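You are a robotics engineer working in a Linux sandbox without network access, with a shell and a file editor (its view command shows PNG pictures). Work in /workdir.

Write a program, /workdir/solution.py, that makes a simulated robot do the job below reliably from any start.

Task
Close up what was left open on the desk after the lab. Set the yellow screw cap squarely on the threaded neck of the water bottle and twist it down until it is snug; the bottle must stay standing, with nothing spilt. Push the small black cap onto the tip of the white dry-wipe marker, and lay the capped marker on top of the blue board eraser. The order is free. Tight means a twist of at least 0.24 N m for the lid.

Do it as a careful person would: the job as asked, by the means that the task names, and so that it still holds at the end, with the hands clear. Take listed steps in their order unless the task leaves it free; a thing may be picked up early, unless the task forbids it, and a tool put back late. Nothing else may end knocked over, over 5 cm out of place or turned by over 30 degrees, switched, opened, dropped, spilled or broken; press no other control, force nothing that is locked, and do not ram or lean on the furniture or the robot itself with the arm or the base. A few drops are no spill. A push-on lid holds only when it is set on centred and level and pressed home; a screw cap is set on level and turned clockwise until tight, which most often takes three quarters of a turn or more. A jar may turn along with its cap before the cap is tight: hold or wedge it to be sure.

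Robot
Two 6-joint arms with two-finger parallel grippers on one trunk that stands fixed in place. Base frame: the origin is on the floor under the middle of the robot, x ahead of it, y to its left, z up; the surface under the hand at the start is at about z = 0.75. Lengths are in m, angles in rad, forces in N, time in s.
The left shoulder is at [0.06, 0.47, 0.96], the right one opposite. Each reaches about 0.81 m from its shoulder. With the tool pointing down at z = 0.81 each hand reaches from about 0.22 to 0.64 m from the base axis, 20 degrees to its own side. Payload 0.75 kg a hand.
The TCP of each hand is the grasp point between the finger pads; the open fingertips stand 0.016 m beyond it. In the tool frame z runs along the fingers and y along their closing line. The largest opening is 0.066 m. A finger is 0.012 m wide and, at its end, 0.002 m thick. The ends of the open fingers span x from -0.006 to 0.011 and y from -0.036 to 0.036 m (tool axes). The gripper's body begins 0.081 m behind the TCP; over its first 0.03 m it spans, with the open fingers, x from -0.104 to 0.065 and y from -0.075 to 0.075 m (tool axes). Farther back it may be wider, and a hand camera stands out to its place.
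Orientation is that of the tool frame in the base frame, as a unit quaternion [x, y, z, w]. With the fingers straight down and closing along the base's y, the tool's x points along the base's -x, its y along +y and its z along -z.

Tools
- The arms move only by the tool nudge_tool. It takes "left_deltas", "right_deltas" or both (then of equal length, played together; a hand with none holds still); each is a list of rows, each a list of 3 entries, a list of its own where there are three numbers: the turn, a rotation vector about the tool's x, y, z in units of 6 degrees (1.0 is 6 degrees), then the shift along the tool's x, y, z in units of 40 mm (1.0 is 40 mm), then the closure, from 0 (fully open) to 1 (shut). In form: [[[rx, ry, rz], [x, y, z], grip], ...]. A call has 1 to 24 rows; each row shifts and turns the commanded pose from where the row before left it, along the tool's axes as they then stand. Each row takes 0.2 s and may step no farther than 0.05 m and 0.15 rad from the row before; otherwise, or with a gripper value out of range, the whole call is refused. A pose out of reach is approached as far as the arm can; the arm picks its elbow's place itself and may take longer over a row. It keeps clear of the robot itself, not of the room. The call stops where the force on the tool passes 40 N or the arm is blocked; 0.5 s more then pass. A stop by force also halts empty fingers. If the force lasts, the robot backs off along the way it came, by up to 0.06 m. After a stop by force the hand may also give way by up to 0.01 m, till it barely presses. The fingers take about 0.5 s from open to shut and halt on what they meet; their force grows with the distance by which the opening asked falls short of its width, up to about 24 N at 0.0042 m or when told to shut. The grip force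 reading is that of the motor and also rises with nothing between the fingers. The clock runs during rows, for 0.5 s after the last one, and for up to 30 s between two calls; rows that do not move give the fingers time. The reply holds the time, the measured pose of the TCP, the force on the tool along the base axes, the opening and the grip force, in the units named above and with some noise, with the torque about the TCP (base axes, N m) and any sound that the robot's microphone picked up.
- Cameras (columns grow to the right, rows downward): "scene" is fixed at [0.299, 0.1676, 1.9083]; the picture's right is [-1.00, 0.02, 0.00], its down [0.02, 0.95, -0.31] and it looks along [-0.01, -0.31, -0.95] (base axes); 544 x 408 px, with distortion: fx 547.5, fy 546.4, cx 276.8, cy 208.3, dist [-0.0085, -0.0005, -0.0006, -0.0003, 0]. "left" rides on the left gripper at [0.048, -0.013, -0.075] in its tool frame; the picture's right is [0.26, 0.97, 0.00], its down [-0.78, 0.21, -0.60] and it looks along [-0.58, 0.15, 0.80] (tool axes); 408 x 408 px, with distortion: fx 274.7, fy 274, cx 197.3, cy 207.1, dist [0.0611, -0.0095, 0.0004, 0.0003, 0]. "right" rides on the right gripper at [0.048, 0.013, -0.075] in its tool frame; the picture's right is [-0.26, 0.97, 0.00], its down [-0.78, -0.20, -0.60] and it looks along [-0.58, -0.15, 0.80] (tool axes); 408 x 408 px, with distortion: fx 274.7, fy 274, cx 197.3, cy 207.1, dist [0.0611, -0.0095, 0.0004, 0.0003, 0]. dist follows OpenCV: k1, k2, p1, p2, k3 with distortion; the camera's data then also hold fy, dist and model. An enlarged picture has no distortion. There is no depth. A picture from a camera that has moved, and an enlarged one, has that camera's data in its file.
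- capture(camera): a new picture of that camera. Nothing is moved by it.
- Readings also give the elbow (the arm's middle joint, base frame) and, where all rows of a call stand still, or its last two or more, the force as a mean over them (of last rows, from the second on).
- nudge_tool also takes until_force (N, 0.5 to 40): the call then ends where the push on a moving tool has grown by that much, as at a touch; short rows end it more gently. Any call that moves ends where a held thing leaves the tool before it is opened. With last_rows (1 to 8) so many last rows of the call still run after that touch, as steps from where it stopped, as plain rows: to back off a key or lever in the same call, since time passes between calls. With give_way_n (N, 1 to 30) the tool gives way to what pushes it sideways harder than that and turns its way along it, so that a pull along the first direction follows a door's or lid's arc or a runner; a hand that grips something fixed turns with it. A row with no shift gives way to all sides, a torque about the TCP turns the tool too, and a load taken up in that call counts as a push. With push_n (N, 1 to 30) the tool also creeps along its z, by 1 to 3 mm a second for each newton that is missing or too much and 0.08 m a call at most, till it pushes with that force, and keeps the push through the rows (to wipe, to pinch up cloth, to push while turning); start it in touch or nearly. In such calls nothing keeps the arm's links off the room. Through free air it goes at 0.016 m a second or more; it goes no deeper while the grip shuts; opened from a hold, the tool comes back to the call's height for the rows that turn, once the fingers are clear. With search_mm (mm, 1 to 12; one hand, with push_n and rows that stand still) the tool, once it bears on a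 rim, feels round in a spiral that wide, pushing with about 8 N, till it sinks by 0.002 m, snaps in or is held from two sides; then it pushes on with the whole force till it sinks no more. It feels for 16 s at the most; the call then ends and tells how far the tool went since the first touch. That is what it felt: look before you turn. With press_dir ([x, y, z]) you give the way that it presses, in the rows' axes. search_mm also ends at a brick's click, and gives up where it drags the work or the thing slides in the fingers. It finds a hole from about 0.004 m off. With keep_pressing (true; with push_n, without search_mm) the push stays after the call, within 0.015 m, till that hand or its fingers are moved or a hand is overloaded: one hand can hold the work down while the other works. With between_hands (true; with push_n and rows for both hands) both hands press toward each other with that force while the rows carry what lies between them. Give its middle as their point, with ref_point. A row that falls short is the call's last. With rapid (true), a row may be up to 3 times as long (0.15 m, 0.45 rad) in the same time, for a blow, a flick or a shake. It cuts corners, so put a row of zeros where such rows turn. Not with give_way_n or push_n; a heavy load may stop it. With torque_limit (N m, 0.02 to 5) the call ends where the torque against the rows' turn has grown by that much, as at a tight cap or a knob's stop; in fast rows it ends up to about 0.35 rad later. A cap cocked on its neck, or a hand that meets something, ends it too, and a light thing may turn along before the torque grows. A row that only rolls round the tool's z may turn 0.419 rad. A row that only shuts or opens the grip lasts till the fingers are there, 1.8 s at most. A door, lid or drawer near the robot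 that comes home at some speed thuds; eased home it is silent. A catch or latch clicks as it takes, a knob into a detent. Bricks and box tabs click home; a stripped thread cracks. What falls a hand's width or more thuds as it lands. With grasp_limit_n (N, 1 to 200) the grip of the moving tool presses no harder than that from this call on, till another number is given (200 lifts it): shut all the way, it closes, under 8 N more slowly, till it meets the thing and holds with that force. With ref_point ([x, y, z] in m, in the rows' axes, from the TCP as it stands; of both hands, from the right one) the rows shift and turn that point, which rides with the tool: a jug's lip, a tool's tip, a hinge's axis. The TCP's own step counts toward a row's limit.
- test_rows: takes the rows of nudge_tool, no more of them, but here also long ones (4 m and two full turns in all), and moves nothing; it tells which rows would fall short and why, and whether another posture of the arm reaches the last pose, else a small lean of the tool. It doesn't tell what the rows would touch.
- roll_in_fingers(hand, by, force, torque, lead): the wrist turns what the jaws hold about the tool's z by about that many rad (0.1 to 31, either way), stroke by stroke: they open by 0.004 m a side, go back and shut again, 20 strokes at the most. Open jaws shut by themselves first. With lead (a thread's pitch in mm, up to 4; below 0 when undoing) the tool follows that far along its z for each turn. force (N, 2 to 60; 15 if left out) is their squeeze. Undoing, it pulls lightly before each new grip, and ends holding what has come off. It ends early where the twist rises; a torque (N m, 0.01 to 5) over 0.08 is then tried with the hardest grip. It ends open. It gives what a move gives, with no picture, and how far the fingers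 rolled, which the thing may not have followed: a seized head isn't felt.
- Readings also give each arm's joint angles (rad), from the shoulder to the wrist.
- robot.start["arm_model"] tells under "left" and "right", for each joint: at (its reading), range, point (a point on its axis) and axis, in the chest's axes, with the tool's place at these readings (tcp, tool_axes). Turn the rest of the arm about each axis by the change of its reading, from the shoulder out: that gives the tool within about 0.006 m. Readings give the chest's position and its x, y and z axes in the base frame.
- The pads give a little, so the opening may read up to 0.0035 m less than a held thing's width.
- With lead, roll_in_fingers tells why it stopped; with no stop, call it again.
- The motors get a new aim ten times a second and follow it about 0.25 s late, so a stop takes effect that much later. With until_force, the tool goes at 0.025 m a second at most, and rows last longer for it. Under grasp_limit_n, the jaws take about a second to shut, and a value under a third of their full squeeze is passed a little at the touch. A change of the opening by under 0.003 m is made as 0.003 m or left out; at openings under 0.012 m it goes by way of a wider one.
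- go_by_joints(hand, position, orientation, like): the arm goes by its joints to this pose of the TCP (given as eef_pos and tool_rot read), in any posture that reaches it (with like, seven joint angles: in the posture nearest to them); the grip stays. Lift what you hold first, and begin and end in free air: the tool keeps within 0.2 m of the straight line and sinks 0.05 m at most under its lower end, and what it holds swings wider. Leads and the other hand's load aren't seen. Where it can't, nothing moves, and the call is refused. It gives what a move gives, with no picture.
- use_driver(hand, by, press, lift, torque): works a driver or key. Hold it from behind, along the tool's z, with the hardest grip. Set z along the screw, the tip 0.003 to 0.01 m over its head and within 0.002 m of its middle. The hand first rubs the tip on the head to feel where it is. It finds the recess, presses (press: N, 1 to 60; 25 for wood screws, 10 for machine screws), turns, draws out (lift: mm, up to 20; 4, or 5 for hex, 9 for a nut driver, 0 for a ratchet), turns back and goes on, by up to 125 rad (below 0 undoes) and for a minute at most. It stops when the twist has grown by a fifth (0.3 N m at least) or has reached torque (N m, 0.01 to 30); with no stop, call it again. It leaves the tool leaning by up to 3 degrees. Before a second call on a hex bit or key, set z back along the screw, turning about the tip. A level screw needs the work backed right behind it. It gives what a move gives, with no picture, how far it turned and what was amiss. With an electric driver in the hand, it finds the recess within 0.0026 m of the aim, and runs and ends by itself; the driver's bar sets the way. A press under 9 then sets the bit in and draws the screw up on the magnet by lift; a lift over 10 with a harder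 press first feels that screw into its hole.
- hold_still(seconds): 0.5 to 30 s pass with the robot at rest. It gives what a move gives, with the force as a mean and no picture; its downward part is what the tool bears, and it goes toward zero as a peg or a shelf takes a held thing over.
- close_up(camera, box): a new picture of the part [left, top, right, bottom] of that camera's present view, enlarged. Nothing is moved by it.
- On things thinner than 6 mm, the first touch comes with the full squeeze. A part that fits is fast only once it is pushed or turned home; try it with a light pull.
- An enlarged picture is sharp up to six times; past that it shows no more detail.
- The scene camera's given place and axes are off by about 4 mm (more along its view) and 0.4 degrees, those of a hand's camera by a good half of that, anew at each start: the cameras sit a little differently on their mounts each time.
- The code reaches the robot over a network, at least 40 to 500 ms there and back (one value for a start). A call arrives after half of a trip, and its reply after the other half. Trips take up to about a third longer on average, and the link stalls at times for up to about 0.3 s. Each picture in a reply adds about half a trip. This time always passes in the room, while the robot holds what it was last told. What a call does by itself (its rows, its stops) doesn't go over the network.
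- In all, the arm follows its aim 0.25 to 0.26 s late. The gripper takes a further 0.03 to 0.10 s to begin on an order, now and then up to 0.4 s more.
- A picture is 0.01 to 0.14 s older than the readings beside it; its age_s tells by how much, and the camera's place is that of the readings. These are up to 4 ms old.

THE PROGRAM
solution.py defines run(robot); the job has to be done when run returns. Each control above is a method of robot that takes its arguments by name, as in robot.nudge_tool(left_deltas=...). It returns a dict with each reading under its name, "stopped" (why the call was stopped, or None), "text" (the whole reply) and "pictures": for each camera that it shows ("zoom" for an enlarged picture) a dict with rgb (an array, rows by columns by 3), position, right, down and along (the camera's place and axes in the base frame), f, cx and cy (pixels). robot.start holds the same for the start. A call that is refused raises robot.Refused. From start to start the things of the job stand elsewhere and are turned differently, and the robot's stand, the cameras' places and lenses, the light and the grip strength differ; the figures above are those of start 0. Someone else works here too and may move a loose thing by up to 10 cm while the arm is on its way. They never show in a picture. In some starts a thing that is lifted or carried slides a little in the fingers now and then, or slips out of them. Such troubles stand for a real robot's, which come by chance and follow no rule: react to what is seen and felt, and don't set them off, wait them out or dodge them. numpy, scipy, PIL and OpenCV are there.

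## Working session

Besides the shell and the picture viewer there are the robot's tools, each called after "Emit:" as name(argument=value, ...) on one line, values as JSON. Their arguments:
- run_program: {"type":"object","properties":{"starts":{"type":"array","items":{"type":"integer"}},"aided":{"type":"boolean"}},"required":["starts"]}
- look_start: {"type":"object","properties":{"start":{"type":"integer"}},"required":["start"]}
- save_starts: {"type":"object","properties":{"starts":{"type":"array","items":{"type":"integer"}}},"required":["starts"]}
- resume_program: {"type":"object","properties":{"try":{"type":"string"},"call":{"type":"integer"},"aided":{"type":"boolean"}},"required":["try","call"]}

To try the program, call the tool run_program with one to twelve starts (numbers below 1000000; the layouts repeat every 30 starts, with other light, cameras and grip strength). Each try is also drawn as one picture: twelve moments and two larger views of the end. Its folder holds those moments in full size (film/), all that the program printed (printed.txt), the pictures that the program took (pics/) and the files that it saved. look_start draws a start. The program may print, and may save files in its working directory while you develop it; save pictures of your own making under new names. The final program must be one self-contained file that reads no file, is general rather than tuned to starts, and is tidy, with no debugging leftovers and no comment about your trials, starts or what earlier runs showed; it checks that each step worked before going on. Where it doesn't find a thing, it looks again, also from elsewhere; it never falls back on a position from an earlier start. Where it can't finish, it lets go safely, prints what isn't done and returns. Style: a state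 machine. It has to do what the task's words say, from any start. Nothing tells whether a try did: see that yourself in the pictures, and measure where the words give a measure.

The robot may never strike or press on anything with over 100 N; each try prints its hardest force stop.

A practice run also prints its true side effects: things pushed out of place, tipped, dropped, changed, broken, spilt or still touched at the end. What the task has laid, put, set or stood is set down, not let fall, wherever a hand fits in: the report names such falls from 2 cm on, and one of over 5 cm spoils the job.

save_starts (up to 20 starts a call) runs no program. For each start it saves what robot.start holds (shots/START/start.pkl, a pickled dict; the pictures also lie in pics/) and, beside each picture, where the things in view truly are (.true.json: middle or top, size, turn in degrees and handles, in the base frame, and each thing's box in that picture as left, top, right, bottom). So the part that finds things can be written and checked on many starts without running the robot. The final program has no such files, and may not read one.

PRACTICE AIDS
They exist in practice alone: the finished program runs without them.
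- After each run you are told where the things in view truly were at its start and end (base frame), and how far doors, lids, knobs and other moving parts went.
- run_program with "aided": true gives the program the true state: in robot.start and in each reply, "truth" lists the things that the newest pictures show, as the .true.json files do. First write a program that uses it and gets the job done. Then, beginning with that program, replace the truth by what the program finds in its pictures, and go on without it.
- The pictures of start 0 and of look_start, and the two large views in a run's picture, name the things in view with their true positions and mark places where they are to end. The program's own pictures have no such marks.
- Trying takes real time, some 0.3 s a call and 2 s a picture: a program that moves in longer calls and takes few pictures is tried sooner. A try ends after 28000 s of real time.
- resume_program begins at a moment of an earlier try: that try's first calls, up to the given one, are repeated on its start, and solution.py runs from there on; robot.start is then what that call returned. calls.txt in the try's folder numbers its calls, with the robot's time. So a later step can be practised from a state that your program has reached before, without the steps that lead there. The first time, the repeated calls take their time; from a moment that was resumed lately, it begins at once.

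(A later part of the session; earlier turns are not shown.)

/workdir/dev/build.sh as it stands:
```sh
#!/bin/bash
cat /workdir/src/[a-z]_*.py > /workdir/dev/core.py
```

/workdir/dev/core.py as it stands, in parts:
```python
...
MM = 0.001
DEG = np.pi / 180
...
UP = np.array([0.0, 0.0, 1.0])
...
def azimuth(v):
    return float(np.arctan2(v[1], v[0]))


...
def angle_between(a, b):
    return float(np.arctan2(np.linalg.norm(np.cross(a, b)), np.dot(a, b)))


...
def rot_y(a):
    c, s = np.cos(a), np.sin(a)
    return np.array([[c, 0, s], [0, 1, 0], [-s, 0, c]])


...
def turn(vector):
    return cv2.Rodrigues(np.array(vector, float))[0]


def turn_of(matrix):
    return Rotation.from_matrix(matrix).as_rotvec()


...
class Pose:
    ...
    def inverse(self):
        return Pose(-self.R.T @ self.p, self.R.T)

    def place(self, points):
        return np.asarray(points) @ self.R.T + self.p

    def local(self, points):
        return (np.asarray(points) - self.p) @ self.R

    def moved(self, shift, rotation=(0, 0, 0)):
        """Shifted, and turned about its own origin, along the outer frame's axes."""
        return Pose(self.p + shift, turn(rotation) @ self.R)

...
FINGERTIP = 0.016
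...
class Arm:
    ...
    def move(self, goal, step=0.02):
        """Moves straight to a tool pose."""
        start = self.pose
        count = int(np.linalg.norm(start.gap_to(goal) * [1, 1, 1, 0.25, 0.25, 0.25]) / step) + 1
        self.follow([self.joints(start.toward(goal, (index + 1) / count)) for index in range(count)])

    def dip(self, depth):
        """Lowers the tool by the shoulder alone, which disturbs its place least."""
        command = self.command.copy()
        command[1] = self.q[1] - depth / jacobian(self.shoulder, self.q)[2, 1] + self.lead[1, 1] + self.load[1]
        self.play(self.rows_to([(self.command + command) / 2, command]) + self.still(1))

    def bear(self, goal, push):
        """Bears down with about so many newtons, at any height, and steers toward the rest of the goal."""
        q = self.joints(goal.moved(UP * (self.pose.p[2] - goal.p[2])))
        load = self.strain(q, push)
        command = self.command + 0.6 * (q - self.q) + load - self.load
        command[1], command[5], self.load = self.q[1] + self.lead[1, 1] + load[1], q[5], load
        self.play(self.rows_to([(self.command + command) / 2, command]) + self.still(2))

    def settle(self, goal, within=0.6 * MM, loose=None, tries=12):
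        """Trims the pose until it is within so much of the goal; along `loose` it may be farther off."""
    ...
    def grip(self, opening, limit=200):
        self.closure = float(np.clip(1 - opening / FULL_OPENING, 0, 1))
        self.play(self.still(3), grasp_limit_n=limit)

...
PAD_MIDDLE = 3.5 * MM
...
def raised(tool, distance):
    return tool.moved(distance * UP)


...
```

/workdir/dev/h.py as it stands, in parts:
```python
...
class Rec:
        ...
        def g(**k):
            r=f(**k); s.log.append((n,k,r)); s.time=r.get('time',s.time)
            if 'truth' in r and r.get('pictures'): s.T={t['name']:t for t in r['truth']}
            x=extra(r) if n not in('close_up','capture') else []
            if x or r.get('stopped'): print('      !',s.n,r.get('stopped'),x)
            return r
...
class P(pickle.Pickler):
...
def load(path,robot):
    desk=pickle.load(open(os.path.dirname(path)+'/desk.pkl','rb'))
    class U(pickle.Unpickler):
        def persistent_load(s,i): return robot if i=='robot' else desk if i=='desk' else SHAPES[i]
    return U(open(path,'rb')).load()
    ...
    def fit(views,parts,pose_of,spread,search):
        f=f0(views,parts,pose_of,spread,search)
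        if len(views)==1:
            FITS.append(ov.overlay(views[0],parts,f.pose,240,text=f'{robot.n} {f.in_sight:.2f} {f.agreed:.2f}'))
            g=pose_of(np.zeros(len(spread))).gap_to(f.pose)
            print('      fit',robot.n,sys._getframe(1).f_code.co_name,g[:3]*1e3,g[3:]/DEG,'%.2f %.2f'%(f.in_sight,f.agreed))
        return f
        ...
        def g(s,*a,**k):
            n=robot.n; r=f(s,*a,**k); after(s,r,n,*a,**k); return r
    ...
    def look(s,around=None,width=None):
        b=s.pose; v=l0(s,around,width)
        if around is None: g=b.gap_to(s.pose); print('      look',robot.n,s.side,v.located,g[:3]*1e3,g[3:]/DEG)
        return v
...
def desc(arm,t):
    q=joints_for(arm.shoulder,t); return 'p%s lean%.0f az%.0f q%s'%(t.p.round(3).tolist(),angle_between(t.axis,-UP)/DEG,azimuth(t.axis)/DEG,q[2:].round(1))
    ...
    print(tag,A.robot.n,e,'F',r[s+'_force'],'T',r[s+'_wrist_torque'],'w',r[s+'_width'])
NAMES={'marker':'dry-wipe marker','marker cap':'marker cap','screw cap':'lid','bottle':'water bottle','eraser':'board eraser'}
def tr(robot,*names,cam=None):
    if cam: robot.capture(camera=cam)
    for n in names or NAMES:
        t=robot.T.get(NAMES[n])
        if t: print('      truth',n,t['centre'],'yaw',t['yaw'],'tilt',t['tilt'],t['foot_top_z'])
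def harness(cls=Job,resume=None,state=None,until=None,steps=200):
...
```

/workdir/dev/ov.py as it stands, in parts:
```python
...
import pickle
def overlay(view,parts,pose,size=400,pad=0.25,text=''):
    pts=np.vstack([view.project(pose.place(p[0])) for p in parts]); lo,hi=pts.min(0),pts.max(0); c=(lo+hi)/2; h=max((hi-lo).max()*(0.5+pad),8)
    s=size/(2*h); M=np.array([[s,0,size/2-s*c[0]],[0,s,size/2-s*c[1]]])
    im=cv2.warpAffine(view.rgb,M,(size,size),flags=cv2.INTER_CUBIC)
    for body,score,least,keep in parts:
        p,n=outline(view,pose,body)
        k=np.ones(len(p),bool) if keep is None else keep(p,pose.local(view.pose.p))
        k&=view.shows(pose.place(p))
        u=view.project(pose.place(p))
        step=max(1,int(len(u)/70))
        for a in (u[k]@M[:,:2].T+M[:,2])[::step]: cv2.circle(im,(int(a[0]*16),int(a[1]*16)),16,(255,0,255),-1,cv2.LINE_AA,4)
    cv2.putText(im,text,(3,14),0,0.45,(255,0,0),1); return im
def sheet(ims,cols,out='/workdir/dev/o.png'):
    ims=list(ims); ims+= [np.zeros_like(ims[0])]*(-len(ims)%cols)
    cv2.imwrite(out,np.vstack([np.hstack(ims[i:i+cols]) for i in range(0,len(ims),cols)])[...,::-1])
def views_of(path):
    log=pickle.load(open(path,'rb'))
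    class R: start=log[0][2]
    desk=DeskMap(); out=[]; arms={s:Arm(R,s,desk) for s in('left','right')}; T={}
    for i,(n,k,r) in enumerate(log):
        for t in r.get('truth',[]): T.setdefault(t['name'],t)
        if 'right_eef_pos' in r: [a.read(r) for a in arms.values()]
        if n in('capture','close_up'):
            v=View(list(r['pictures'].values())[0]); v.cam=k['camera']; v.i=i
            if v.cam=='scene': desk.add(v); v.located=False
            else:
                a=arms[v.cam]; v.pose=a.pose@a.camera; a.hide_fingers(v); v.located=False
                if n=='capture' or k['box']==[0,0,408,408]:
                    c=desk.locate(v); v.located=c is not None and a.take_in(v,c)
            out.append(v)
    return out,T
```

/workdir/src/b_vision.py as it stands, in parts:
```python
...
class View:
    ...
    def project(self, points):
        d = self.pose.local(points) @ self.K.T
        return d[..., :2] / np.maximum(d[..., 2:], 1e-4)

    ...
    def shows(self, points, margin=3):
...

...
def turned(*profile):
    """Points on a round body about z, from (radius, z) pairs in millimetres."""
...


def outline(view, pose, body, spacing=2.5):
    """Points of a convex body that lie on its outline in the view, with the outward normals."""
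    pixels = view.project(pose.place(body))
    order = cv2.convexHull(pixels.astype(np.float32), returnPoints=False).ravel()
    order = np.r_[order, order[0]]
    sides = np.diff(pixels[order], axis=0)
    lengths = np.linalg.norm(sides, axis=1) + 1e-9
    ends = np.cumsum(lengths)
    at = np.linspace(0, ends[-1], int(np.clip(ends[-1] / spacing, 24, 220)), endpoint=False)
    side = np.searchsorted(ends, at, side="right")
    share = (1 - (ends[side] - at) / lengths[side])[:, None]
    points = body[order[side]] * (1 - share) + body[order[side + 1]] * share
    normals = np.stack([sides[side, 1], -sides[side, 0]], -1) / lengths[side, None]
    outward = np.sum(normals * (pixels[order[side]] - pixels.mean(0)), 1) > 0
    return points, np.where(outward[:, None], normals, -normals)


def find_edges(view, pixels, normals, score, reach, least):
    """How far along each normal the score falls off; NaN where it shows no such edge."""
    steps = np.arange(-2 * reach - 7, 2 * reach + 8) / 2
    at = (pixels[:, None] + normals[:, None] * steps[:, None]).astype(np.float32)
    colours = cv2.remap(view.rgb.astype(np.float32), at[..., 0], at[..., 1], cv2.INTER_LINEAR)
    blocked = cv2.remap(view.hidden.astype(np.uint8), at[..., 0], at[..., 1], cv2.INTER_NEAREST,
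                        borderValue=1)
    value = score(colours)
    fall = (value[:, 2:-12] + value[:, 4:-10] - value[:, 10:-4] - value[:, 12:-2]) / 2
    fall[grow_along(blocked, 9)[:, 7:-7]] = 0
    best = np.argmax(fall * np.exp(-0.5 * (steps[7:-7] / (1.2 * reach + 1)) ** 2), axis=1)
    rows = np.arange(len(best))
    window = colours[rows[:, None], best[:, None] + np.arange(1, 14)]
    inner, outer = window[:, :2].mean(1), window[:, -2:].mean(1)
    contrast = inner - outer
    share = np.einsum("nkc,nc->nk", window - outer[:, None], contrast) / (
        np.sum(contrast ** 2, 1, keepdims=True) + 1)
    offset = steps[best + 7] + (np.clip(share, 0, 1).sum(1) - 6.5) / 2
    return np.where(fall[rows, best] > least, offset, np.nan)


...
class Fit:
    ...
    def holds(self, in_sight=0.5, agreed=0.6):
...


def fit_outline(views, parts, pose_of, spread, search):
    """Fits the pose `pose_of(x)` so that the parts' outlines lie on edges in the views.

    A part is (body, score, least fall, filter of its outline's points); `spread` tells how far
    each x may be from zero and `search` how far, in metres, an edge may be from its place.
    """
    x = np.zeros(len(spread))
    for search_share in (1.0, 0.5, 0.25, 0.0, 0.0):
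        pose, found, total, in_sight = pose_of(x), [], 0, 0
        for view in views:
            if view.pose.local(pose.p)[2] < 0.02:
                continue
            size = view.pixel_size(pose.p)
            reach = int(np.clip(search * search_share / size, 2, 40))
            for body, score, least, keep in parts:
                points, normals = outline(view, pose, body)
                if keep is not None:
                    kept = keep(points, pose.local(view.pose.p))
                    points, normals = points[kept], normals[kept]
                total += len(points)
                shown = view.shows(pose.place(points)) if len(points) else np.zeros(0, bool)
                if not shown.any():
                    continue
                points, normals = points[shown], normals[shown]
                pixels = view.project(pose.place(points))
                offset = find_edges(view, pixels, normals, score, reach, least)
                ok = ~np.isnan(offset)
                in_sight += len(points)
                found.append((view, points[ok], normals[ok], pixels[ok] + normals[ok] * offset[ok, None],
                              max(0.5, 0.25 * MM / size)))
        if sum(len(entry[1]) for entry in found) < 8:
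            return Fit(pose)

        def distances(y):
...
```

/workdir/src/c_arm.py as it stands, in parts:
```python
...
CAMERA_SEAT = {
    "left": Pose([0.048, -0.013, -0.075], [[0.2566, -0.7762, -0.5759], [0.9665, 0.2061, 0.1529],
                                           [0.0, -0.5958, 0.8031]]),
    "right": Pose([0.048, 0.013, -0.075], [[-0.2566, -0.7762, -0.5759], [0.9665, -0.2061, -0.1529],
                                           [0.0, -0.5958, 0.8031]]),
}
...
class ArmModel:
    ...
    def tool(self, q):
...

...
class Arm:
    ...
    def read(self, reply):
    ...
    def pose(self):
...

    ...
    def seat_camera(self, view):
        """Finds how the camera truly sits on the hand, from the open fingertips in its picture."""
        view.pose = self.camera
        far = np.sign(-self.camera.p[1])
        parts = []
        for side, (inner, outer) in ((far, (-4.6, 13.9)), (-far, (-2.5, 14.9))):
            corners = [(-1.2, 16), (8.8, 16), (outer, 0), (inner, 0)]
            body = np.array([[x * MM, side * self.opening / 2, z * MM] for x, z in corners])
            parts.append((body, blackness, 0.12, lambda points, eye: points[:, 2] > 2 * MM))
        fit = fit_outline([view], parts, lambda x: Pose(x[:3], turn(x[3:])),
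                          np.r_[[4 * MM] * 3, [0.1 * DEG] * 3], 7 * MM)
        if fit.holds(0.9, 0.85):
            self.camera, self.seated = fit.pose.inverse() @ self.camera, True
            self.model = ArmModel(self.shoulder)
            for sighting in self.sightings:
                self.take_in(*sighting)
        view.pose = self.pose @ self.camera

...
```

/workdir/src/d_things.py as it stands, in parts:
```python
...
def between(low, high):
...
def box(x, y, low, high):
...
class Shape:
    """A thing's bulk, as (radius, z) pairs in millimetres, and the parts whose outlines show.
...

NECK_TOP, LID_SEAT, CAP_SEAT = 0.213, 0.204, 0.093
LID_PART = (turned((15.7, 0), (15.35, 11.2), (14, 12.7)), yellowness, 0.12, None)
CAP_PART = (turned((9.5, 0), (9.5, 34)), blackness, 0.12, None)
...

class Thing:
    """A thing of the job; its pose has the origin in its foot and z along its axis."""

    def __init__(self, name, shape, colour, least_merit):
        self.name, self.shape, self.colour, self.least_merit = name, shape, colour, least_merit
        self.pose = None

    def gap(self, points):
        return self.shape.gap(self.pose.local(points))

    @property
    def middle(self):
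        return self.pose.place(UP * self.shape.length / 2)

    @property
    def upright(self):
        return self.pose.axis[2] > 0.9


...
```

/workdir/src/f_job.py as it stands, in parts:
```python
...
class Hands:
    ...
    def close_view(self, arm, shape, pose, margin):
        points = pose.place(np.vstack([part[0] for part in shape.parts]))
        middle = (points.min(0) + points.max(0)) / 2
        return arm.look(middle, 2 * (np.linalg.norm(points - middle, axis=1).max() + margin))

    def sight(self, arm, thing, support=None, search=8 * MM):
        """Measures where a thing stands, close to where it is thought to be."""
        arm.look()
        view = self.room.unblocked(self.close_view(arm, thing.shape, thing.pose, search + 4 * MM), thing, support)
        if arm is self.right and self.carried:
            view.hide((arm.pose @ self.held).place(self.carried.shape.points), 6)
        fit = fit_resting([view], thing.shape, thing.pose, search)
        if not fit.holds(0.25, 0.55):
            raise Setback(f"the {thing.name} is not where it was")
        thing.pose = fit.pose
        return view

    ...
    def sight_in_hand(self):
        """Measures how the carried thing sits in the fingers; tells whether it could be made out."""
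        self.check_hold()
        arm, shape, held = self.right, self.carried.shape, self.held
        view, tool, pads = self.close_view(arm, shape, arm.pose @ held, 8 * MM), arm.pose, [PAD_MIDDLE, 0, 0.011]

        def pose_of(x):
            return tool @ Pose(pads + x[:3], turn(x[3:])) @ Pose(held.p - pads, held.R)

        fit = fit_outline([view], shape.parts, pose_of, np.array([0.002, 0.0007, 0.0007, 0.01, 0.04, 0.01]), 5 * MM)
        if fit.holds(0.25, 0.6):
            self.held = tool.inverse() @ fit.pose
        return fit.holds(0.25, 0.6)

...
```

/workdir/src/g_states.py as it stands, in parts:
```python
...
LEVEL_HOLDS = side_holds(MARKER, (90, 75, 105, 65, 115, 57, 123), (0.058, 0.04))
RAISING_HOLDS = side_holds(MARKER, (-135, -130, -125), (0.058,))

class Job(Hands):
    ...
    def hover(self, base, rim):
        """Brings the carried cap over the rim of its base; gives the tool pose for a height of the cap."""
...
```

View /workdir/dev/o.png

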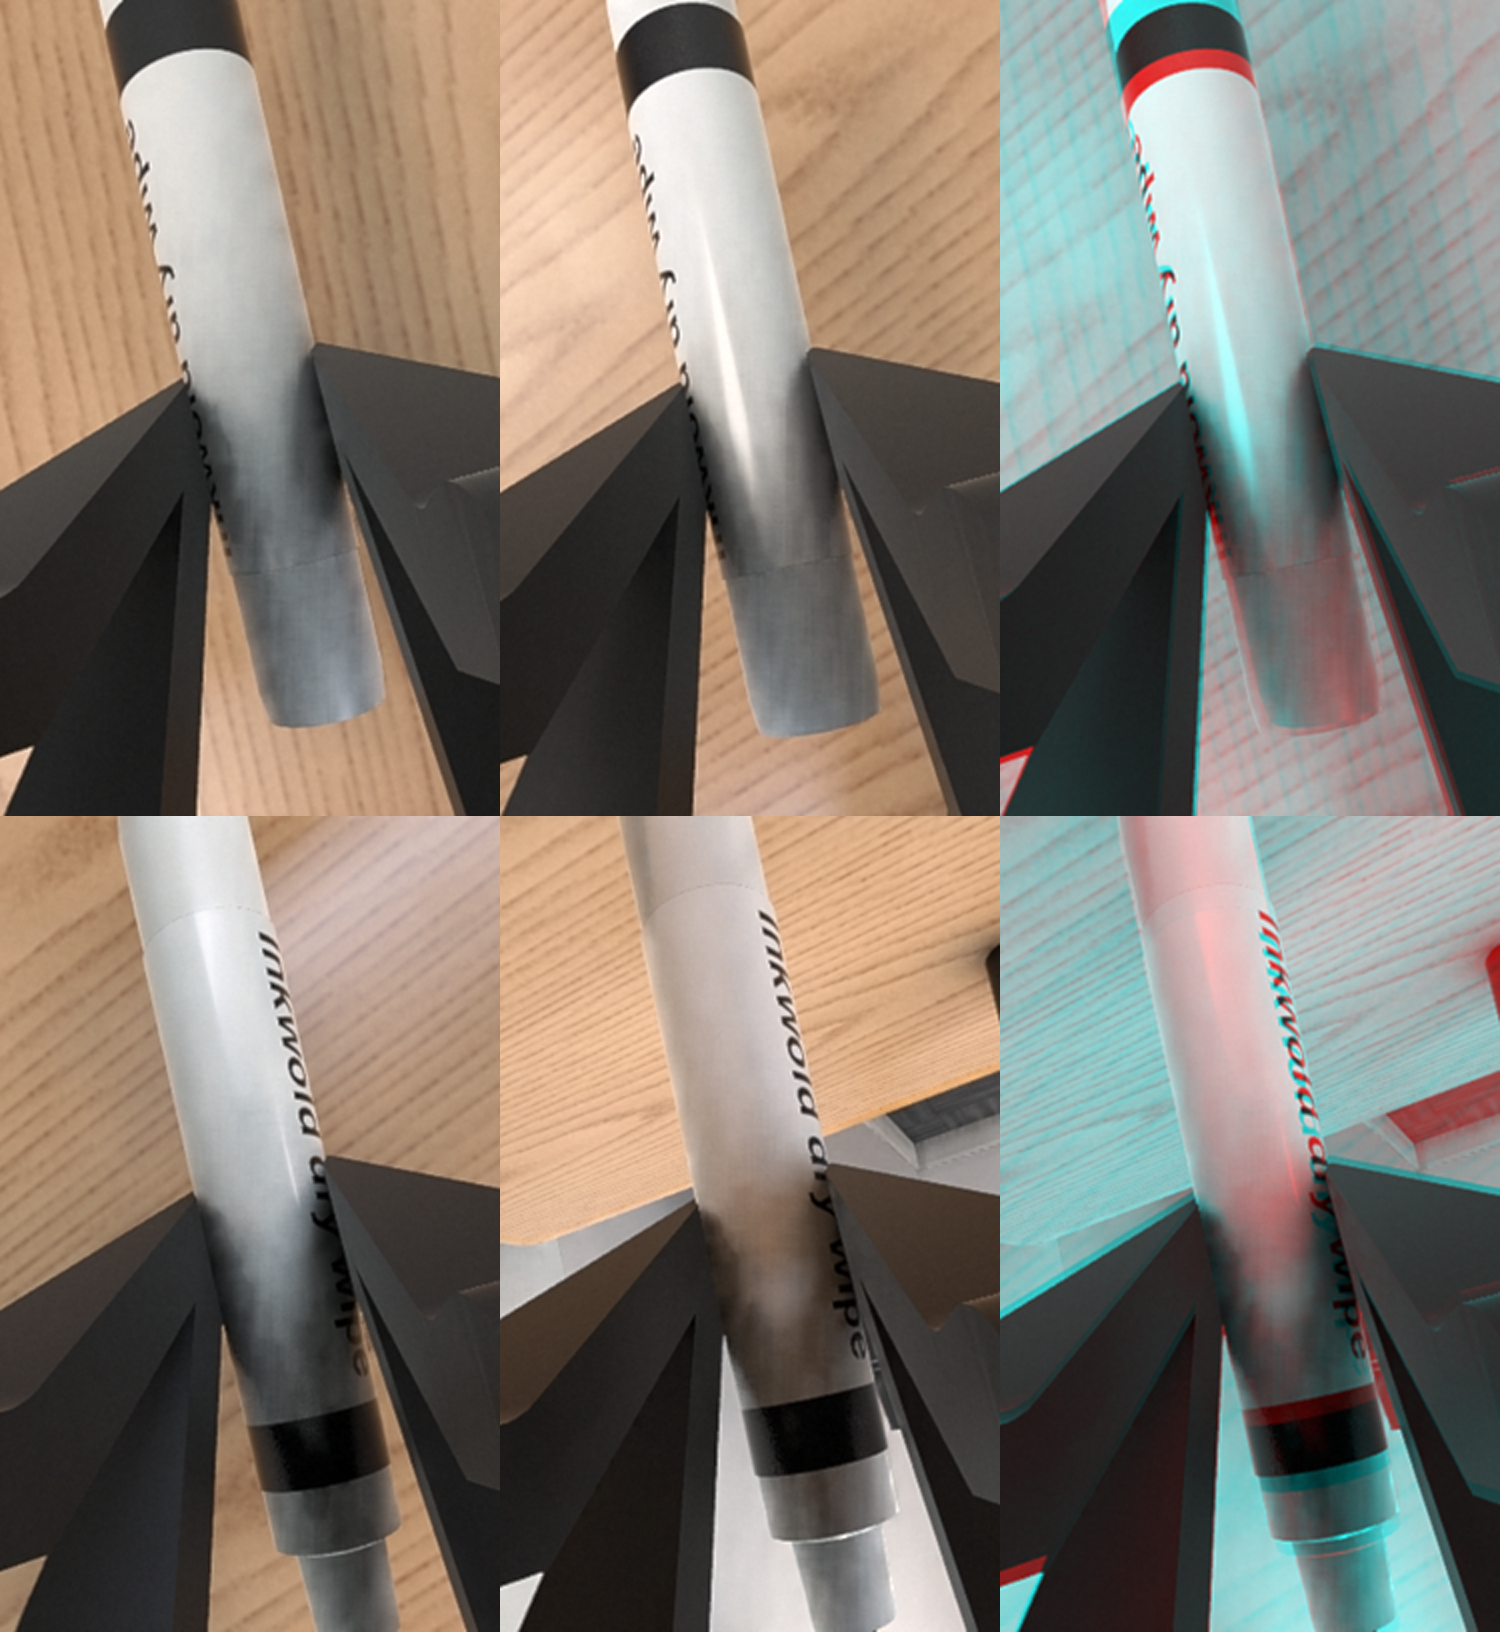

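```bash
cd /workdir; python3 - <<'E'
import re
p='/workdir/src/b_vision.py'
s=open(p).read()
a=s.index('def outline(view, pose, body'); b=s.index('def find_edges(')
s=s[:a]+'''class Outline:
    """The outline of a convex body, where `score` falls by `least` or more; `keep` picks a part of it."""

    def __init__(self, body, score, least, keep=None):
        self.body, self.score, self.least, self.keep = body, score, least, keep

    def edges(self, view, pose):
        """Points of the body that lie on the edge in this view, with the edge's normals."""
        pixels = view.project(pose.place(self.body))
        order = cv2.convexHull(pixels.astype(np.float32), returnPoints=False).ravel()
        order = np.r_[order, order[0]]
        sides = np.diff(pixels[order], axis=0)
        lengths = np.linalg.norm(sides, axis=1) + 1e-9
        ends = np.cumsum(lengths)
        at = np.linspace(0, ends[-1], int(np.clip(ends[-1] / 2.5, 24, 220)), endpoint=False)
        side = np.searchsorted(ends, at, side="right")
        share = (1 - (ends[side] - at) / lengths[side])[:, None]
        points = self.body[order[side]] * (1 - share) + self.body[order[side + 1]] * share
        normals = np.stack([sides[side, 1], -sides[side, 0]], -1) / lengths[side, None]
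        outward = np.sum(normals * (pixels[order[side]] - pixels.mean(0)), 1) > 0
        kept = slice(None) if self.keep is None else self.keep(points, pose.local(view.pose.p))
        return points[kept], np.where(outward[:, None], normals, -normals)[kept]


class Border:
    """A line around a round body, across which `score` falls along z (`way` 1) or against it (-1)."""

    def __init__(self, radius, z, way, score, least):
        self.body, self.way, self.score, self.least = turned((radius, z)), way, score, least

    def edges(self, view, pose):
        eye = pose.local(view.pose.p) - self.body
        outward = self.body * [1, 1, 0] / self.body[0, 0]
        points = self.body[np.sum(eye * outward, 1) > 0.45 * np.linalg.norm(eye[:, :2], axis=1)]
        pixels, around, along = (view.project(pose.place(points + step))
                                 for step in (0, 0.01 * np.cross(UP, points), self.way * 0.1 * MM * UP))
        normals = (around - pixels)[:, ::-1] * [1, -1]
        normals *= np.sign(np.sum(normals * (along - pixels), 1, keepdims=True))
        return points, normals / (np.linalg.norm(normals, axis=1, keepdims=True) + 1e-9)


'''+s[b:]
s=s.replace('''    """Fits the pose `pose_of(x)` so that the parts' outlines lie on edges in the views.

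    A part is (body, score, least fall, filter of its outline's points); `spread` tells how far
    each x may be from zero and `search` how far, in metres, an edge may be from its place.
    """''','''    """Fits the pose `pose_of(x)` so that the parts' edges lie on edges in the views.

    `spread` tells how far each x may be from zero and `search` how far, in metres, an edge may
    be from its place.
    """''')
s=s.replace('''            for body, score, least, keep in parts:
                points, normals = outline(view, pose, body)
                if keep is not None:
                    kept = keep(points, pose.local(view.pose.p))
                    points, normals = points[kept], normals[kept]
''','''            for part in parts:
                points, normals = part.edges(view, pose)
''')
s=s.replace("offset = find_edges(view, pixels, normals, score, reach, least)","offset = find_edges(view, pixels, normals, part.score, reach, part.least)")
open(p,'w').write(s)
p='/workdir/src/c_arm.py'
s=open(p).read()
s=s.replace("parts.append((body, blackness, 0.12, lambda points, eye: points[:, 2] > 2 * MM))","parts.append(Outline(body, blackness, 0.12, lambda points, eye: points[:, 2] > 2 * MM))")
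open(p,'w').write(s)
p='/workdir/src/d_things.py'
s=open(p).read()
a=s.index('LID_PART = '); b=s.index('class Thing:')
s=s[:a]+'''LID_BODY, CAP_BODY = turned((15.7, 0), (15.35, 11.2), (14, 12.7)), turned((9.5, 0), (9.5, 34))
COLLAR = Outline(turned((15.4, 198.2), (16, 199.2), (15.4, 200.2)), yellowness, 0.12, facing)
BARREL = [Outline(turned((8, 0), (8.5, 3), (8.5, 21)), whiteness, 0.15, between(0, 20)),
          Outline(turned((8.7, 20), (8.7, 83)), whiteness, 0.15, between(21, 82)),
          Border(8.7, 83, -1, blackness, 0.2)]
NOSE = [Border(8.6, 92, 1, blackness, 0.2), Outline(turned((8.5, 92), (8.5, 100)), whiteness, 0.15, between(93, 99)),
        Outline(turned((6, 101), (5.5, 113)), whiteness, 0.15, between(103, 112))]

LID = Shape([(15.7, 0), (15.7, 13)], [Outline(LID_BODY, yellowness, 0.12)])
CAP = Shape([(9.5, 0), (11, 8), (11, 34)], [Outline(CAP_BODY, blackness, 0.12)])
BOTTLE = Shape([(32, 0), (32, 125), (27, 147), (14, 186), (16, 199), (14, 202), (14, 213)], [COLLAR])
CLOSED_BOTTLE = Shape([(32, 0), (32, 125), (27, 147), (14, 186), (16, 199), (16, 218)],
                      [Outline(LID_BODY + LID_SEAT * UP, yellowness, 0.12, between(208, 220)), COLLAR])
MARKER = Shape([(8.5, 0), (8.5, 99), (5.6, 101), (5.6, 113), (2.5, 123)], BARREL + NOSE)
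CAPPED_MARKER = Shape([(8.5, 0), (8.5, 92), (11, 100), (11, 127)],
                      BARREL + [Outline(CAP_BODY + CAP_SEAT * UP, blackness, 0.12, between(96, 130))])
ERASER = Shape([(22.5, 0), (22.5, 28)], [Outline(np.vstack([box(55, 22.5, 0, 8), box(53, 21.5, 8, 25),
                                                            box(51, 19, 25, 28)]), blackness, 0.15)], 32.5)


'''+s[b:]
open(p,'w').write(s)
p='/workdir/src/f_job.py'
s=open(p).read()
s=s.replace("np.vstack([part[0] for part in shape.parts])","np.vstack([part.body for part in shape.parts])")
s=s.replace("if not fit.holds(0.25, 0.55):","if not fit.holds(0.25, 0.42):")
open(p,'w').write(s)
p='/workdir/dev/ov.py'
s=open(p).read()
s=s.replace("pose.place(p[0])","pose.place(p.body)").replace('''    for body,score,least,keep in parts:
        p,n=outline(view,pose,body)
        k=np.ones(len(p),bool) if keep is None else keep(p,pose.local(view.pose.p))
        k&=view.shows(pose.place(p))''','''    for part in parts:
        p,n=part.edges(view,pose)
        if not len(p): continue
        k=view.shows(pose.place(p))''').replace("lo,hi=pts.min(0),pts.max(0);","pts=np.clip(pts,0,view.size[0]); lo,hi=pts.min(0),pts.max(0);").replace("pad=0.25","pad=0.12")
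s=s[:s.index('def views_of')]
open(p,'w').write(s)
E
bash dev/build.sh; cd dev; cat > t_prof4.py <<'E'
from h import *
got={g[0]:g for g in pickle.load(open('got.pkl','rb'))}; ims=[]
for n,m in((31,31),(34,31),(53,53),(58,53)):
    v=got[n][1]; held=(got[m][1].pose@CAMERA_SEAT['right'].inverse()).inverse()@got[m][2]; tool=v.pose@CAMERA_SEAT['right'].inverse()
    pads=np.array([PAD_MIDDLE,0,0.011])
    for tilt in(-6,0,6):
        h=Pose(pads,rot_y(tilt*DEG))@Pose(held.p-pads,held.R)
        f=fit_outline([v],MARKER.parts,lambda x:tool@Pose(pads+x[:3],turn(x[3:]))@Pose(h.p-pads,h.R),np.array([0.002,0.0007,0.002,0.01,0.06,0.01]),5*MM)
        d=Pose(-pads)@tool.inverse()@f.pose@Pose(held.p-pads,held.R).inverse()
        print(n,tilt,d.p*1e3,turn_of(d.R)/DEG,round(f.in_sight,2),round(f.agreed,2))
    ims.append(ov.overlay(v,MARKER.parts,f.pose,450,0))
ov.sheet(ims,4)
E
python3 t_prof4.py
```

```text
31 -6 [-1.16  0.13  1.55] [ 0.04  0.51 -0.07] 0.6 0.79
31 0 [-1.25  0.13  1.59] [ 0.03  0.83 -0.07] 0.6 0.79
31 6 [-1.3   0.14  1.6 ] [ 0.04  1.01 -0.07] 0.59 0.79
34 -6 [-1.68 -0.    2.31] [-0.22 -4.51  0.38] 0.67 0.85
34 0 [-1.73 -0.01  2.34] [-0.23 -4.34  0.4 ] 0.68 0.84
34 6 [-1.78 -0.02  2.37] [-0.24 -4.21  0.42] 0.68 0.84
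53 -6 [-0.69 -0.13  1.34] [-0.01  2.87 -0.02] 0.63 0.87
53 0 [-0.72 -0.14  1.38] [-0.01  2.96 -0.01] 0.63 0.87
53 6 [-0.71 -0.14  1.39] [-0.02  3.1   0.01] 0.63 0.87
58 -6 [ 0.26 -0.89  6.03] [-0.6   1.37  0.87] 0.67 0.6
58 0 [ 0.39 -0.73  5.92] [-0.51  1.66  0.75] 0.67 0.59
58 6 [ 0.38 -0.71  5.95] [-0.5   1.82  0.74] 0.66 0.6
```

```bash
cd /workdir; sed -i 's/(-135, -130, -125), (0.058,))/(-135, -130, -125), (0.046,))/' src/g_states.py; sed -i 's/np.array(\[0.002, 0.0007, 0.0007, 0.01, 0.04, 0.01\])/np.array([0.002, 0.0007, 0.002, 0.01, 0.06, 0.01])/' src/f_job.py; bash dev/build.sh
cat >> dev/h.py <<'E'
def short(P): return '%s tilt %.1f az %.0f'%(P.p*1e3,angle_between(P.axis,UP)/DEG,azimuth(P.axis)/DEG)
class Verbose(Job):
    def carry_out(self,thing,plan):
        print('  pick',desc(self.right,plan[0].tool),'| put',desc(self.right,plan[2]))
        super().carry_out(thing,plan)
    def let_go(self):
        t=self.carried; super().let_go(); tr(self.robot,t.name,cam='right' if self.robot.T else None); print('      believed',t.middle*1e3)
    def sight_in_hand(self):
        b=self.held; r=super().sight_in_hand(); m=UP*self.carried.shape.length/2
        print('      in hand',r,'moved',(self.held.place(m)-b.place(m))*1e3,turn_of(self.held.R@b.R.T)/DEG,'middle',short(self.right.pose@self.held@Pose(m))); tr(self.robot,self.carried.name)
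        return r
    def look_around(self):
        super().look_around()
        for t in self.room.things: print('      found',t.name,None if t.pose is None else short(t.pose@Pose(UP*t.shape.length/2)))
E
cat > solution.py <<'E'
import sys; sys.path.insert(0,'/workdir/dev')
from h import *
class Dev(Verbose):
    def press_cap(self):
        R=self.right
        tool_at=self.hover(self.marker,0.123)
        H=lambda:((R.pose@self.held).p-self.marker.pose.p)*1e3
        def rep(tag):
            print(tag,H(),R.force,R.opening); tr(self.robot,'marker','marker cap',cam='right')
        rep('hover')
        R.dip(H()[2]*MM-0.117); rep('dip')
        R.settle(tool_at(0.117),0.45*MM,loose=UP); rep('settle')
        for h in (0.110,0.104,0.098):
            R.dip(H()[2]*MM-h); rep('dip %.3f'%h)
            if H()[2]*MM>h+0.003: break
        for p in (2,4,7,10,13,16,19,22,10,0):
            R.bear(tool_at(0.1),p); rep('bear %d'%p)
        self.sight_in_hand()
        R.move(raised(R.pose,0.008),0.004); rep('lift')
        R.dip(0.008); rep('down')
        self.cap.pose=R.pose@self.held; self.let_go(); rep('end')
run=harness(Dev)
E
```

```text
(no output)
```

Emit:
run_program(starts=[0], aided=true)

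```text
start 0: the program ran to its end; ended at 228 s after 147 calls; force stops 0; side effects: board marker/cap tipped; picture: runs/015_start0/film.png
truly, at the start (base frame, m): dry-wipe marker middle [0.541, -0.073, 0.758], turned -45.0 degrees; board eraser middle [0.289, -0.225, 0.764], turned 99.0 degrees; water bottle middle [0.316, -0.365, 0.856], turned -38.0 degrees; microphone mute key middle [0.264, -0.539, 0.925], slid to -0.0 (shut 0.0, open 0.002); microphone head middle [0.264, -0.539, 0.87], turned to -0.0 degrees (shut 0.0, open 35.0); lid middle [0.241, -0.311, 0.756], turned -45.0 degrees
truly, at the end (base frame, m): dry-wipe marker middle [0.492, -0.239, 0.759], turned -65.0 degrees; board eraser middle [0.288, -0.225, 0.764], turned 98.0 degrees; water bottle middle [0.316, -0.365, 0.856], turned -38.0 degrees; marker cap middle [0.338, -0.286, 0.759], turned -97.0 degrees; sticky note leaf middle [0.719, -0.449, 0.839], its own corners [[0.729, -0.409, 0.817], [0.678, -0.46, 0.817], [0.702, -0.484, 0.866], [0.753, -0.433, 0.866]], 61% lying open; pen middle [0.534, -0.488, 0.765], turned -42.0 degrees; mobile phone middle [0.55, -0.479, 0.755], turned -45.0 degrees; top left desk drawer middle [0.503, -0.165, 0.614], slid to 0.0 (shut 0.0, open 0.4); sticky note middle [0.728, -0.459, 0.866], turned -45.0 degrees; kit leaflet middle [0.386, -0.442, 0.751], its own corners [[0.296, -0.453, 0.75], [0.366, -0.531, 0.751], [0.476, -0.432, 0.75], [0.406, -0.354, 0.75]], 100% lying open; open bead bag middle [0.825, -0.328, 0.759]; lid middle [0.241, -0.311, 0.756], turned -45.0 degrees; microphone cord middle [0.398, -0.617, 0.781]; monitor cord middle [0.872, -0.475, 0.772]; desk microphone middle [0.264, -0.539, 0.8], turned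 -45.0 degrees
truly, parts that move: microphone mute key slides from 0 (shut) to 2 (open) mm: -0 at the start, -0 to -0 on the way, -0 at the end; microphone head turns from 0 (shut) to 35 (open) degrees: -0 at the start, -0 to -0 on the way, -0 at the end; monitor screen turns from 0 (shut) to 15 (open) degrees: -0 at the start, -0 to -0 on the way, -0 at the end; phone home key slides from 0 (shut) to 2 (open) mm: -0 at the start, -0 to -0 on the way, -0 at the end; top left desk drawer slides from 0 (shut) to 400 (open) mm: 0 at the start, 0 to 0 on the way, 0 at the end; middle left desk drawer slides from 0 (shut) to 400 (open) mm: 0 at the start, 0 to 0 on the way, 0 at the end; top right desk drawer slides from 0 (shut) to 400 (open) mm: 0 at the start, 0 to 0 on the way, 0 at the end
```

```bash
cd /workdir; tail -n +13 $(ls -d runs/* | tail -1)/out.txt
```

```text
== turn_marker call 16 t 28.0 real 41
  pick p[0.523, -0.083, 0.766] lean33 az45 q[1.4 0.2 0.3 2.9] | put p[0.529, -0.22, 0.766] lean33 az112 q[1.2 0.6 1.2 1.2]
      look 19 right True [1.74 0.51 0.42] [ 0.08 -0.27 -0.17]
      fit 20 fit_resting [-0.19 -0.06  0.  ] [ 0.  0. -0.] 1.00 0.82
      look 23 right True [0.18 0.35 0.15] [0.04 0.02 0.02]
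      fit 24 fit_resting [ 0.06 -0.01  0.  ] [ 0.    0.   -0.03] 0.98 0.78
      settle True in 2 27 err [-0.31  0.04  0.38] [ 0.04 -0.02 -0.19] F [-12.8, -9.2, 5.3] T [0.0, -0.16, 0.09] w 0.033
      grip 28 0.0158 24.0
      fit 30 sight_in_hand [ 1.34  1.45 -3.89] [ 1.24 -1.15 -0.07] 0.71 0.84
      in hand True moved [0.53 0.01 2.8 ] [0.02 1.69 0.09] middle [532.59 -73.04 795.68] tilt 88.9 az 45
      truth marker [0.54, -0.072, 0.797] yaw -45.0 tilt 90 [0.785, 0.809]
      look 32 right True [-0.68  0.12  0.09] [-0.02  0.01 -0.06]
      fit 33 sight_in_hand [-0.27 -0.07  0.3 ] [-0.65 -0.23 -0.15] 0.73 0.86
      in hand True moved [-0.2  -0.11  0.39] [-0.05 -0.68  0.15] middle [ 523.97 -206.68  803.02] tilt 90.7 az 112
      truth marker [0.531, -0.205, 0.805] yaw 22.0 tilt 91 [0.792, 0.817]
      settle True in 5 39 err [-0.28 -0.21 -1.08] [ 0.15  0.19 -0.09] F [-19.0, -5.7, 2.9] T [0.04, -0.39, -0.27] w 0.0156
      truth marker [0.53, -0.208, 0.758] yaw 23.0 tilt 90 [0.747, 0.77]
      believed [ 522.99 -209.06  758.5 ]
      look 44 right True [0.26 0.22 0.25] [ 0.02 -0.12  0.1 ]
      fit 45 fit_resting [ 0.41 -0.24  0.  ] [0.   0.   0.34] 0.98 0.77
== stand_marker call 45 t 75.5 real 110
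  pick p[0.525, -0.214, 0.765] lean40 az-67 q[ 1.  -0.7  1.4 -1. ] | put p[0.521, -0.218, 0.806] lean50 az-60 q[ 1.1 -0.8  1.4  2.1]
      look 50 right True [-0.16 -0.12 -0.34] [-0.08  0.02  0.  ]
      fit 51 fit_resting [0.05 0.32 0.  ] [ 0.    0.   -0.01] 1.00 0.77
      settle True in 5 57 err [-0.09 -0.44 -0.33] [-0.03 -0.15 -0.03] F [9.7, 7.9, 0.8] T [-0.22, 0.27, -0.26] w 0.0326
      grip 58 0.0158 24.0
      fit 60 sight_in_hand [-0.05  0.42 -0.57] [-3.34 -1.38 -0.27] 0.75 0.87
      in hand True moved [-3.09 -0.39  3.22] [-0.19  3.61  0.17] middle [ 523.83 -207.29  798.58] tilt 93.3 az 113
      truth marker [0.53, -0.206, 0.802] yaw 22.0 tilt 91 [0.789, 0.814]
      look 63 right True [-0.63  0.73 -0.79] [-0.04 -0.06 -0.09]
      fit 64 sight_in_hand [ 0.17 -0.71 -0.43] [-3.41 -1.45  0.18] 0.72 0.85
      in hand True moved [ 2.39  0.26 -2.27] [ 0.13 -3.68 -0.45] middle [ 522.73 -219.75  856.71] tilt 3.6 az 114
      truth marker [0.53, -0.219, 0.858] yaw -124.0 tilt 2 [0.796, 0.919]
      settle True in 4 69 err [-0.21 -0.6  -1.47] [-0.23  0.02  0.08] F [-13.1, -13.1, 3.8] T [0.3, -0.15, 0.27] w 0.0156
      truth marker [0.53, -0.224, 0.811] yaw -125.0 tilt 0 [0.75, 0.872]
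      believed [ 522.99 -225.58  811.5 ]
== set_cap_on call 73 t 129.3 real 185
      look 77 right True [-0.19 -0.56 -0.17] [ 0.05 -0.06  0.  ]
      fit 78 fit_resting [-0.33  0.39  0.  ] [0. 0. 0.] 1.00 0.54
      look 81 right True [0.15 0.16 0.05] [ 0.03 -0.03 -0.01]
      fit 82 fit_resting [ 0.09 -0.11  0.  ] [0. 0. 0.] 1.00 0.49
      settle True in 3 86 err [-0.01 -0.03  0.18] [ 0.02 -0.08 -0.1 ] F [1.7, 1.9, 4.8] T [-0.32, 0.26, 0.02] w 0.0357
      grip 87 0.0179 24.3
      fit 89 sight_in_hand [-0.04  0.42 -0.67] [ 1.34 -0.    0.  ] 0.54 0.82
      in hand True moved [-0.02  0.05  0.68] [ 0.   -1.34 -0.  ] middle [ 374.47 -128.9   812.76] tilt 1.4 az -94
      truth marker cap [0.383, -0.128, 0.814] yaw -48.0 tilt 1 [0.796, 0.831]
== press_cap call 89 t 155.3 real 218
      look 91 right True [0.27 0.11 0.02] [-0.07  0.04 -0.07]
      fit 92 fit_resting [-0.85  1.24  0.  ] [ 0.  0. -0.] 1.00 0.68
      fit 93 sight_in_hand [-0.03 -0.01  0.07] [ 0.03 -0.03 -0.01] 0.55 0.78
      in hand True moved [ 0.05  0.01 -0.07] [-0.01 -0.04  0.01] middle [ 523.62 -225.55  918.78] tilt 0.4 az -45
      truth marker cap [0.53, -0.227, 0.919] yaw -108.0 tilt 1 [0.902, 0.937]
      look 95 right True [-0.22  0.02 -0.41] [0.   0.05 0.04]
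      fit 96 fit_resting [0.32 0.05 0.  ] [ 0.  0. -0.] 0.94 0.76
      settle True in 8 105 err [ 0.3  -0.14 -0.86] [ 0.    0.25 -0.11] F [-1.3, -0.9, 2.7] T [-0.05, 0.26, 0.0] w 0.0179
hover [  0.17  -0.13 126.65] [-1.3 -0.9  2.7] 0.0179
      truth marker [0.53, -0.224, 0.811] yaw -125.0 tilt 0 [0.75, 0.872]
      truth marker cap [0.529, -0.226, 0.894] yaw -108.0 tilt 1 [0.877, 0.912]
dip [  0.    -2.04 115.36] [1.8 1.6 4. ] 0.0179
      truth marker [0.53, -0.224, 0.811] yaw -125.0 tilt 0 [0.75, 0.872]
      truth marker cap [0.529, -0.227, 0.883] yaw -108.0 tilt 2 [0.866, 0.901]
      settle True in 5 113 err [-0.14  0.01 -1.15] [-0.04  0.33  0.21] F [23.3, 11.8, -0.4] T [-0.17, 0.4, -0.04] w 0.0179
settle [ -0.29  -0.03 115.87] [23.3 11.8 -0.4] 0.0179
      truth marker [0.53, -0.224, 0.811] yaw -125.0 tilt 0 [0.75, 0.872]
      truth marker cap [0.528, -0.225, 0.884] yaw -108.0 tilt 1 [0.866, 0.901]
dip 0.110 [ -2.03  -0.86 110.45] [-1.2 -1.6  6.6] 0.0179
      truth marker [0.53, -0.224, 0.811] yaw -125.0 tilt 0 [0.75, 0.872]
      truth marker cap [0.527, -0.226, 0.878] yaw -108.0 tilt 2 [0.861, 0.896]
dip 0.104 [ -1.67  -0.57 110.33] [-14.5  -8.1   4.9] 0.0179
      truth marker [0.53, -0.224, 0.811] yaw -125.0 tilt 0 [0.75, 0.872]
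      truth marker cap [0.527, -0.226, 0.878] yaw -108.0 tilt 1 [0.861, 0.896]
bear 2 [ -1.56  -0.3  110.35] [-7.3 -3.6  7. ] 0.0179
      truth marker [0.53, -0.223, 0.811] yaw -125.0 tilt 0 [0.75, 0.872]
      truth marker cap [0.527, -0.226, 0.878] yaw -108.0 tilt 1 [0.861, 0.896]
bear 4 [  0.78   0.31 109.9 ] [11.3  5.4 16.2] 0.0179
      truth marker [0.531, -0.223, 0.811] yaw -125.0 tilt 1 [0.75, 0.872]
      truth marker cap [0.529, -0.225, 0.878] yaw -108.0 tilt 1 [0.861, 0.895]
bear 7 [  0.39   0.16 109.77] [14.6  7.9 21.5] 0.0179
      truth marker [0.531, -0.223, 0.811] yaw -125.0 tilt 1 [0.75, 0.872]
      truth marker cap [0.529, -0.225, 0.878] yaw -108.0 tilt 0 [0.861, 0.895]
bear 10 [ -0.1   -0.03 109.71] [ 2.4  0.  17.4] 0.0179
      truth marker [0.531, -0.223, 0.811] yaw -125.0 tilt 1 [0.75, 0.872]
      truth marker cap [0.528, -0.225, 0.878] yaw -108.0 tilt 0 [0.861, 0.895]
bear 13 [ -1.17  -0.9  109.12] [12.   6.2 22.3] 0.0179
      truth marker [0.531, -0.223, 0.811] yaw -124.0 tilt 0 [0.75, 0.872]
      truth marker cap [0.527, -0.226, 0.878] yaw -107.0 tilt 3 [0.86, 0.895]
bear 16 [ -1.73  -1.18 108.87] [-9.1 -4.7 16.5] 0.0179
      truth marker [0.53, -0.223, 0.811] yaw -124.0 tilt 0 [0.75, 0.872]
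      truth marker cap [0.527, -0.226, 0.878] yaw -107.0 tilt 3 [0.86, 0.895]
bear 19 [ -1.29  -0.82 108.57] [ 8.6  5.2 23.4] 0.018
      truth marker [0.528, -0.225, 0.811] yaw -120.0 tilt 3 [0.75, 0.873]
      truth marker cap [0.523, -0.228, 0.867] yaw -109.0 tilt 11 [0.847, 0.886]
bear 22 [-4.58 -2.59 94.72] [-9.7 -5.4 13.7] 0.018
      truth marker [0.528, -0.224, 0.811] yaw -120.0 tilt 3 [0.75, 0.873]
      truth marker cap [0.524, -0.228, 0.867] yaw -109.0 tilt 11 [0.847, 0.886]
bear 10 [-0.19  0.05 94.73] [-4.1 -1.7 14. ] 0.018
      truth marker [0.53, -0.223, 0.811] yaw -120.0 tilt 0 [0.75, 0.872]
      truth marker cap [0.528, -0.226, 0.867] yaw -110.0 tilt 9 [0.848, 0.886]
bear 0 [ 2.16  1.74 95.1 ] [ 3.9  3.5 11.9] 0.018
      truth marker [0.532, -0.222, 0.811] yaw -120.0 tilt 1 [0.75, 0.872]
      truth marker cap [0.53, -0.224, 0.867] yaw -110.0 tilt 8 [0.849, 0.886]
      fit 139 sight_in_hand [1.98 0.98 2.94] [ 3.72 -6.18 -0.01] 0.54 0.82
      in hand True moved [-0.01 -0.18 -2.8 ] [-0.1  -7.21 -0.01] middle [ 524.78 -222.71  864.91] tilt 7.2 az -148
      truth marker cap [0.53, -0.224, 0.867] yaw -110.0 tilt 8 [0.849, 0.886]
lift [  5.42   3.25 106.99] [-1.1 -0.1 -7.1] 0.018
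      truth marker [0.54, -0.217, 0.812] yaw -128.0 tilt 7 [0.75, 0.873]
      truth marker cap [0.532, -0.223, 0.876] yaw -110.0 tilt 8 [0.858, 0.895]
down [ 4.17  2.84 98.38] [-6.5 -3.   3.9] 0.018
      truth marker [0.538, -0.218, 0.812] yaw -128.0 tilt 9 [0.75, 0.873]
      truth marker cap [0.531, -0.224, 0.868] yaw -110.0 tilt 7 [0.849, 0.886]
      ! 144 None ['heard: thud']
      truth marker cap [0.338, -0.286, 0.759] yaw -97.0 tilt 90 [0.745, 0.773]
      believed [ 525.05 -222.48  865.28]
end [  5.22   3.44 137.1 ] [-0.3  0.1 -8.1] 0.035
      truth marker [0.492, -0.239, 0.759] yaw -65.0 tilt 90 [0.747, 0.77]
      truth marker cap [0.338, -0.286, 0.759] yaw -97.0 tilt 90 [0.745, 0.773]
== end call 147 t 226.5 real 347
```

```bash
cd /workdir; ls runs/015_start0 | head -30; sed -n 88,91p runs/015_start0/calls.txt
python3 - <<'E'
p='/workdir/src/d_things.py'
s=open(p).read()
s=s.replace("NECK_TOP, LID_SEAT, CAP_SEAT = 0.213, 0.204, 0.093","NECK_TOP, LID_SEAT = 0.213, 0.204\nNIB_TOP, NOSE_TOP, CAP_SEAT = 0.123, 0.111, 0.1")
s=s.replace("""Shape([(8.5, 0), (8.5, 92), (11, 100), (11, 127)],
                      BARREL + [Outline(CAP_BODY + CAP_SEAT * UP, blackness, 0.12, between(96, 130))])""","""Shape([(8.5, 0), (8.5, 99), (11, 108), (11, 134)],
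                      BARREL + NOSE[:1] + [Outline(CAP_BODY + CAP_SEAT * UP, blackness, 0.12, between(103, 135))])""")
open(p,'w').write(s)
E
bash dev/build.sh
cat > solution.py <<'E'
import sys; sys.path.insert(0,'/workdir/dev')
from h import *
class Dev(Verbose):
    def press_cap(self):
        R=self.right
        tool_at=self.hover(self.marker,0.123)
        H=lambda:((R.pose@self.held).p-self.marker.pose.p)*1e3
        def rep(tag,t=True):
            print(tag,self.robot.n,H(),R.force,R.opening)
            if t: tr(self.robot,'marker','marker cap',cam='right')
        R.dip(H()[2]*MM-0.117); rep('dip',0)
        for k in range(6):
            R.move(tool_at(0.1145)); R.settle(tool_at(0.1135),0.45*MM,loose=UP); rep('settle',0)
            R.dip(H()[2]*MM-0.1055); rep('dip')
            if H()[2]<108.5: break
        else: return
        R.settle(tool_at(0.105),1*MM,loose=UP); rep('settle',0)
        R.dip(H()[2]*MM-0.098); rep('dip')
        for p in (2,4): R.bear(tool_at(0.1),p); rep('bear %d'%p)
        R.bear(tool_at(0.1),0); rep('bear 0')
        R.grip(0.035); rep('open')
        self.carried=None
        R.move(raised(R.pose,0.030),0.008); R.grip(0.008)
        top=Pose(self.marker.pose.p+UP*0.134-R.pose.R@[PAD_MIDDLE,0,FINGERTIP],tool_at(0.1).R)
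        self.held=top.inverse()@self.marker.pose.moved(UP*0.1)
        R.move(raised(top,0.005)); R.settle(raised(top,0.004),0.7*MM,loose=UP); rep('over')
        R.dip(0.005); rep('touch')
        for p in (3,6,9,12,15,18,21,24,12,0):
            R.bear(top,p); rep('bear %d'%p)
        R.move(raised(top,0.02),0.008); rep('up')
        R.look(top.p-UP*0.04,0.08)
run=harness(Dev,resume=('015_start0',89))
E
```

```text
calls.txt
desk.pkl
film
film.png
fits0.png
log.pkl
out.txt
pics
printed.txt
snap_0.pkl
snap_16.pkl
snap_45.pkl
snap_7.pkl
snap_73.pkl
snap_89.pkl
solution.py
88 155.3 s nudge_tool
89 155.8 s close_up
90 158.9 s nudge_tool
91 159.5 s close_up
```

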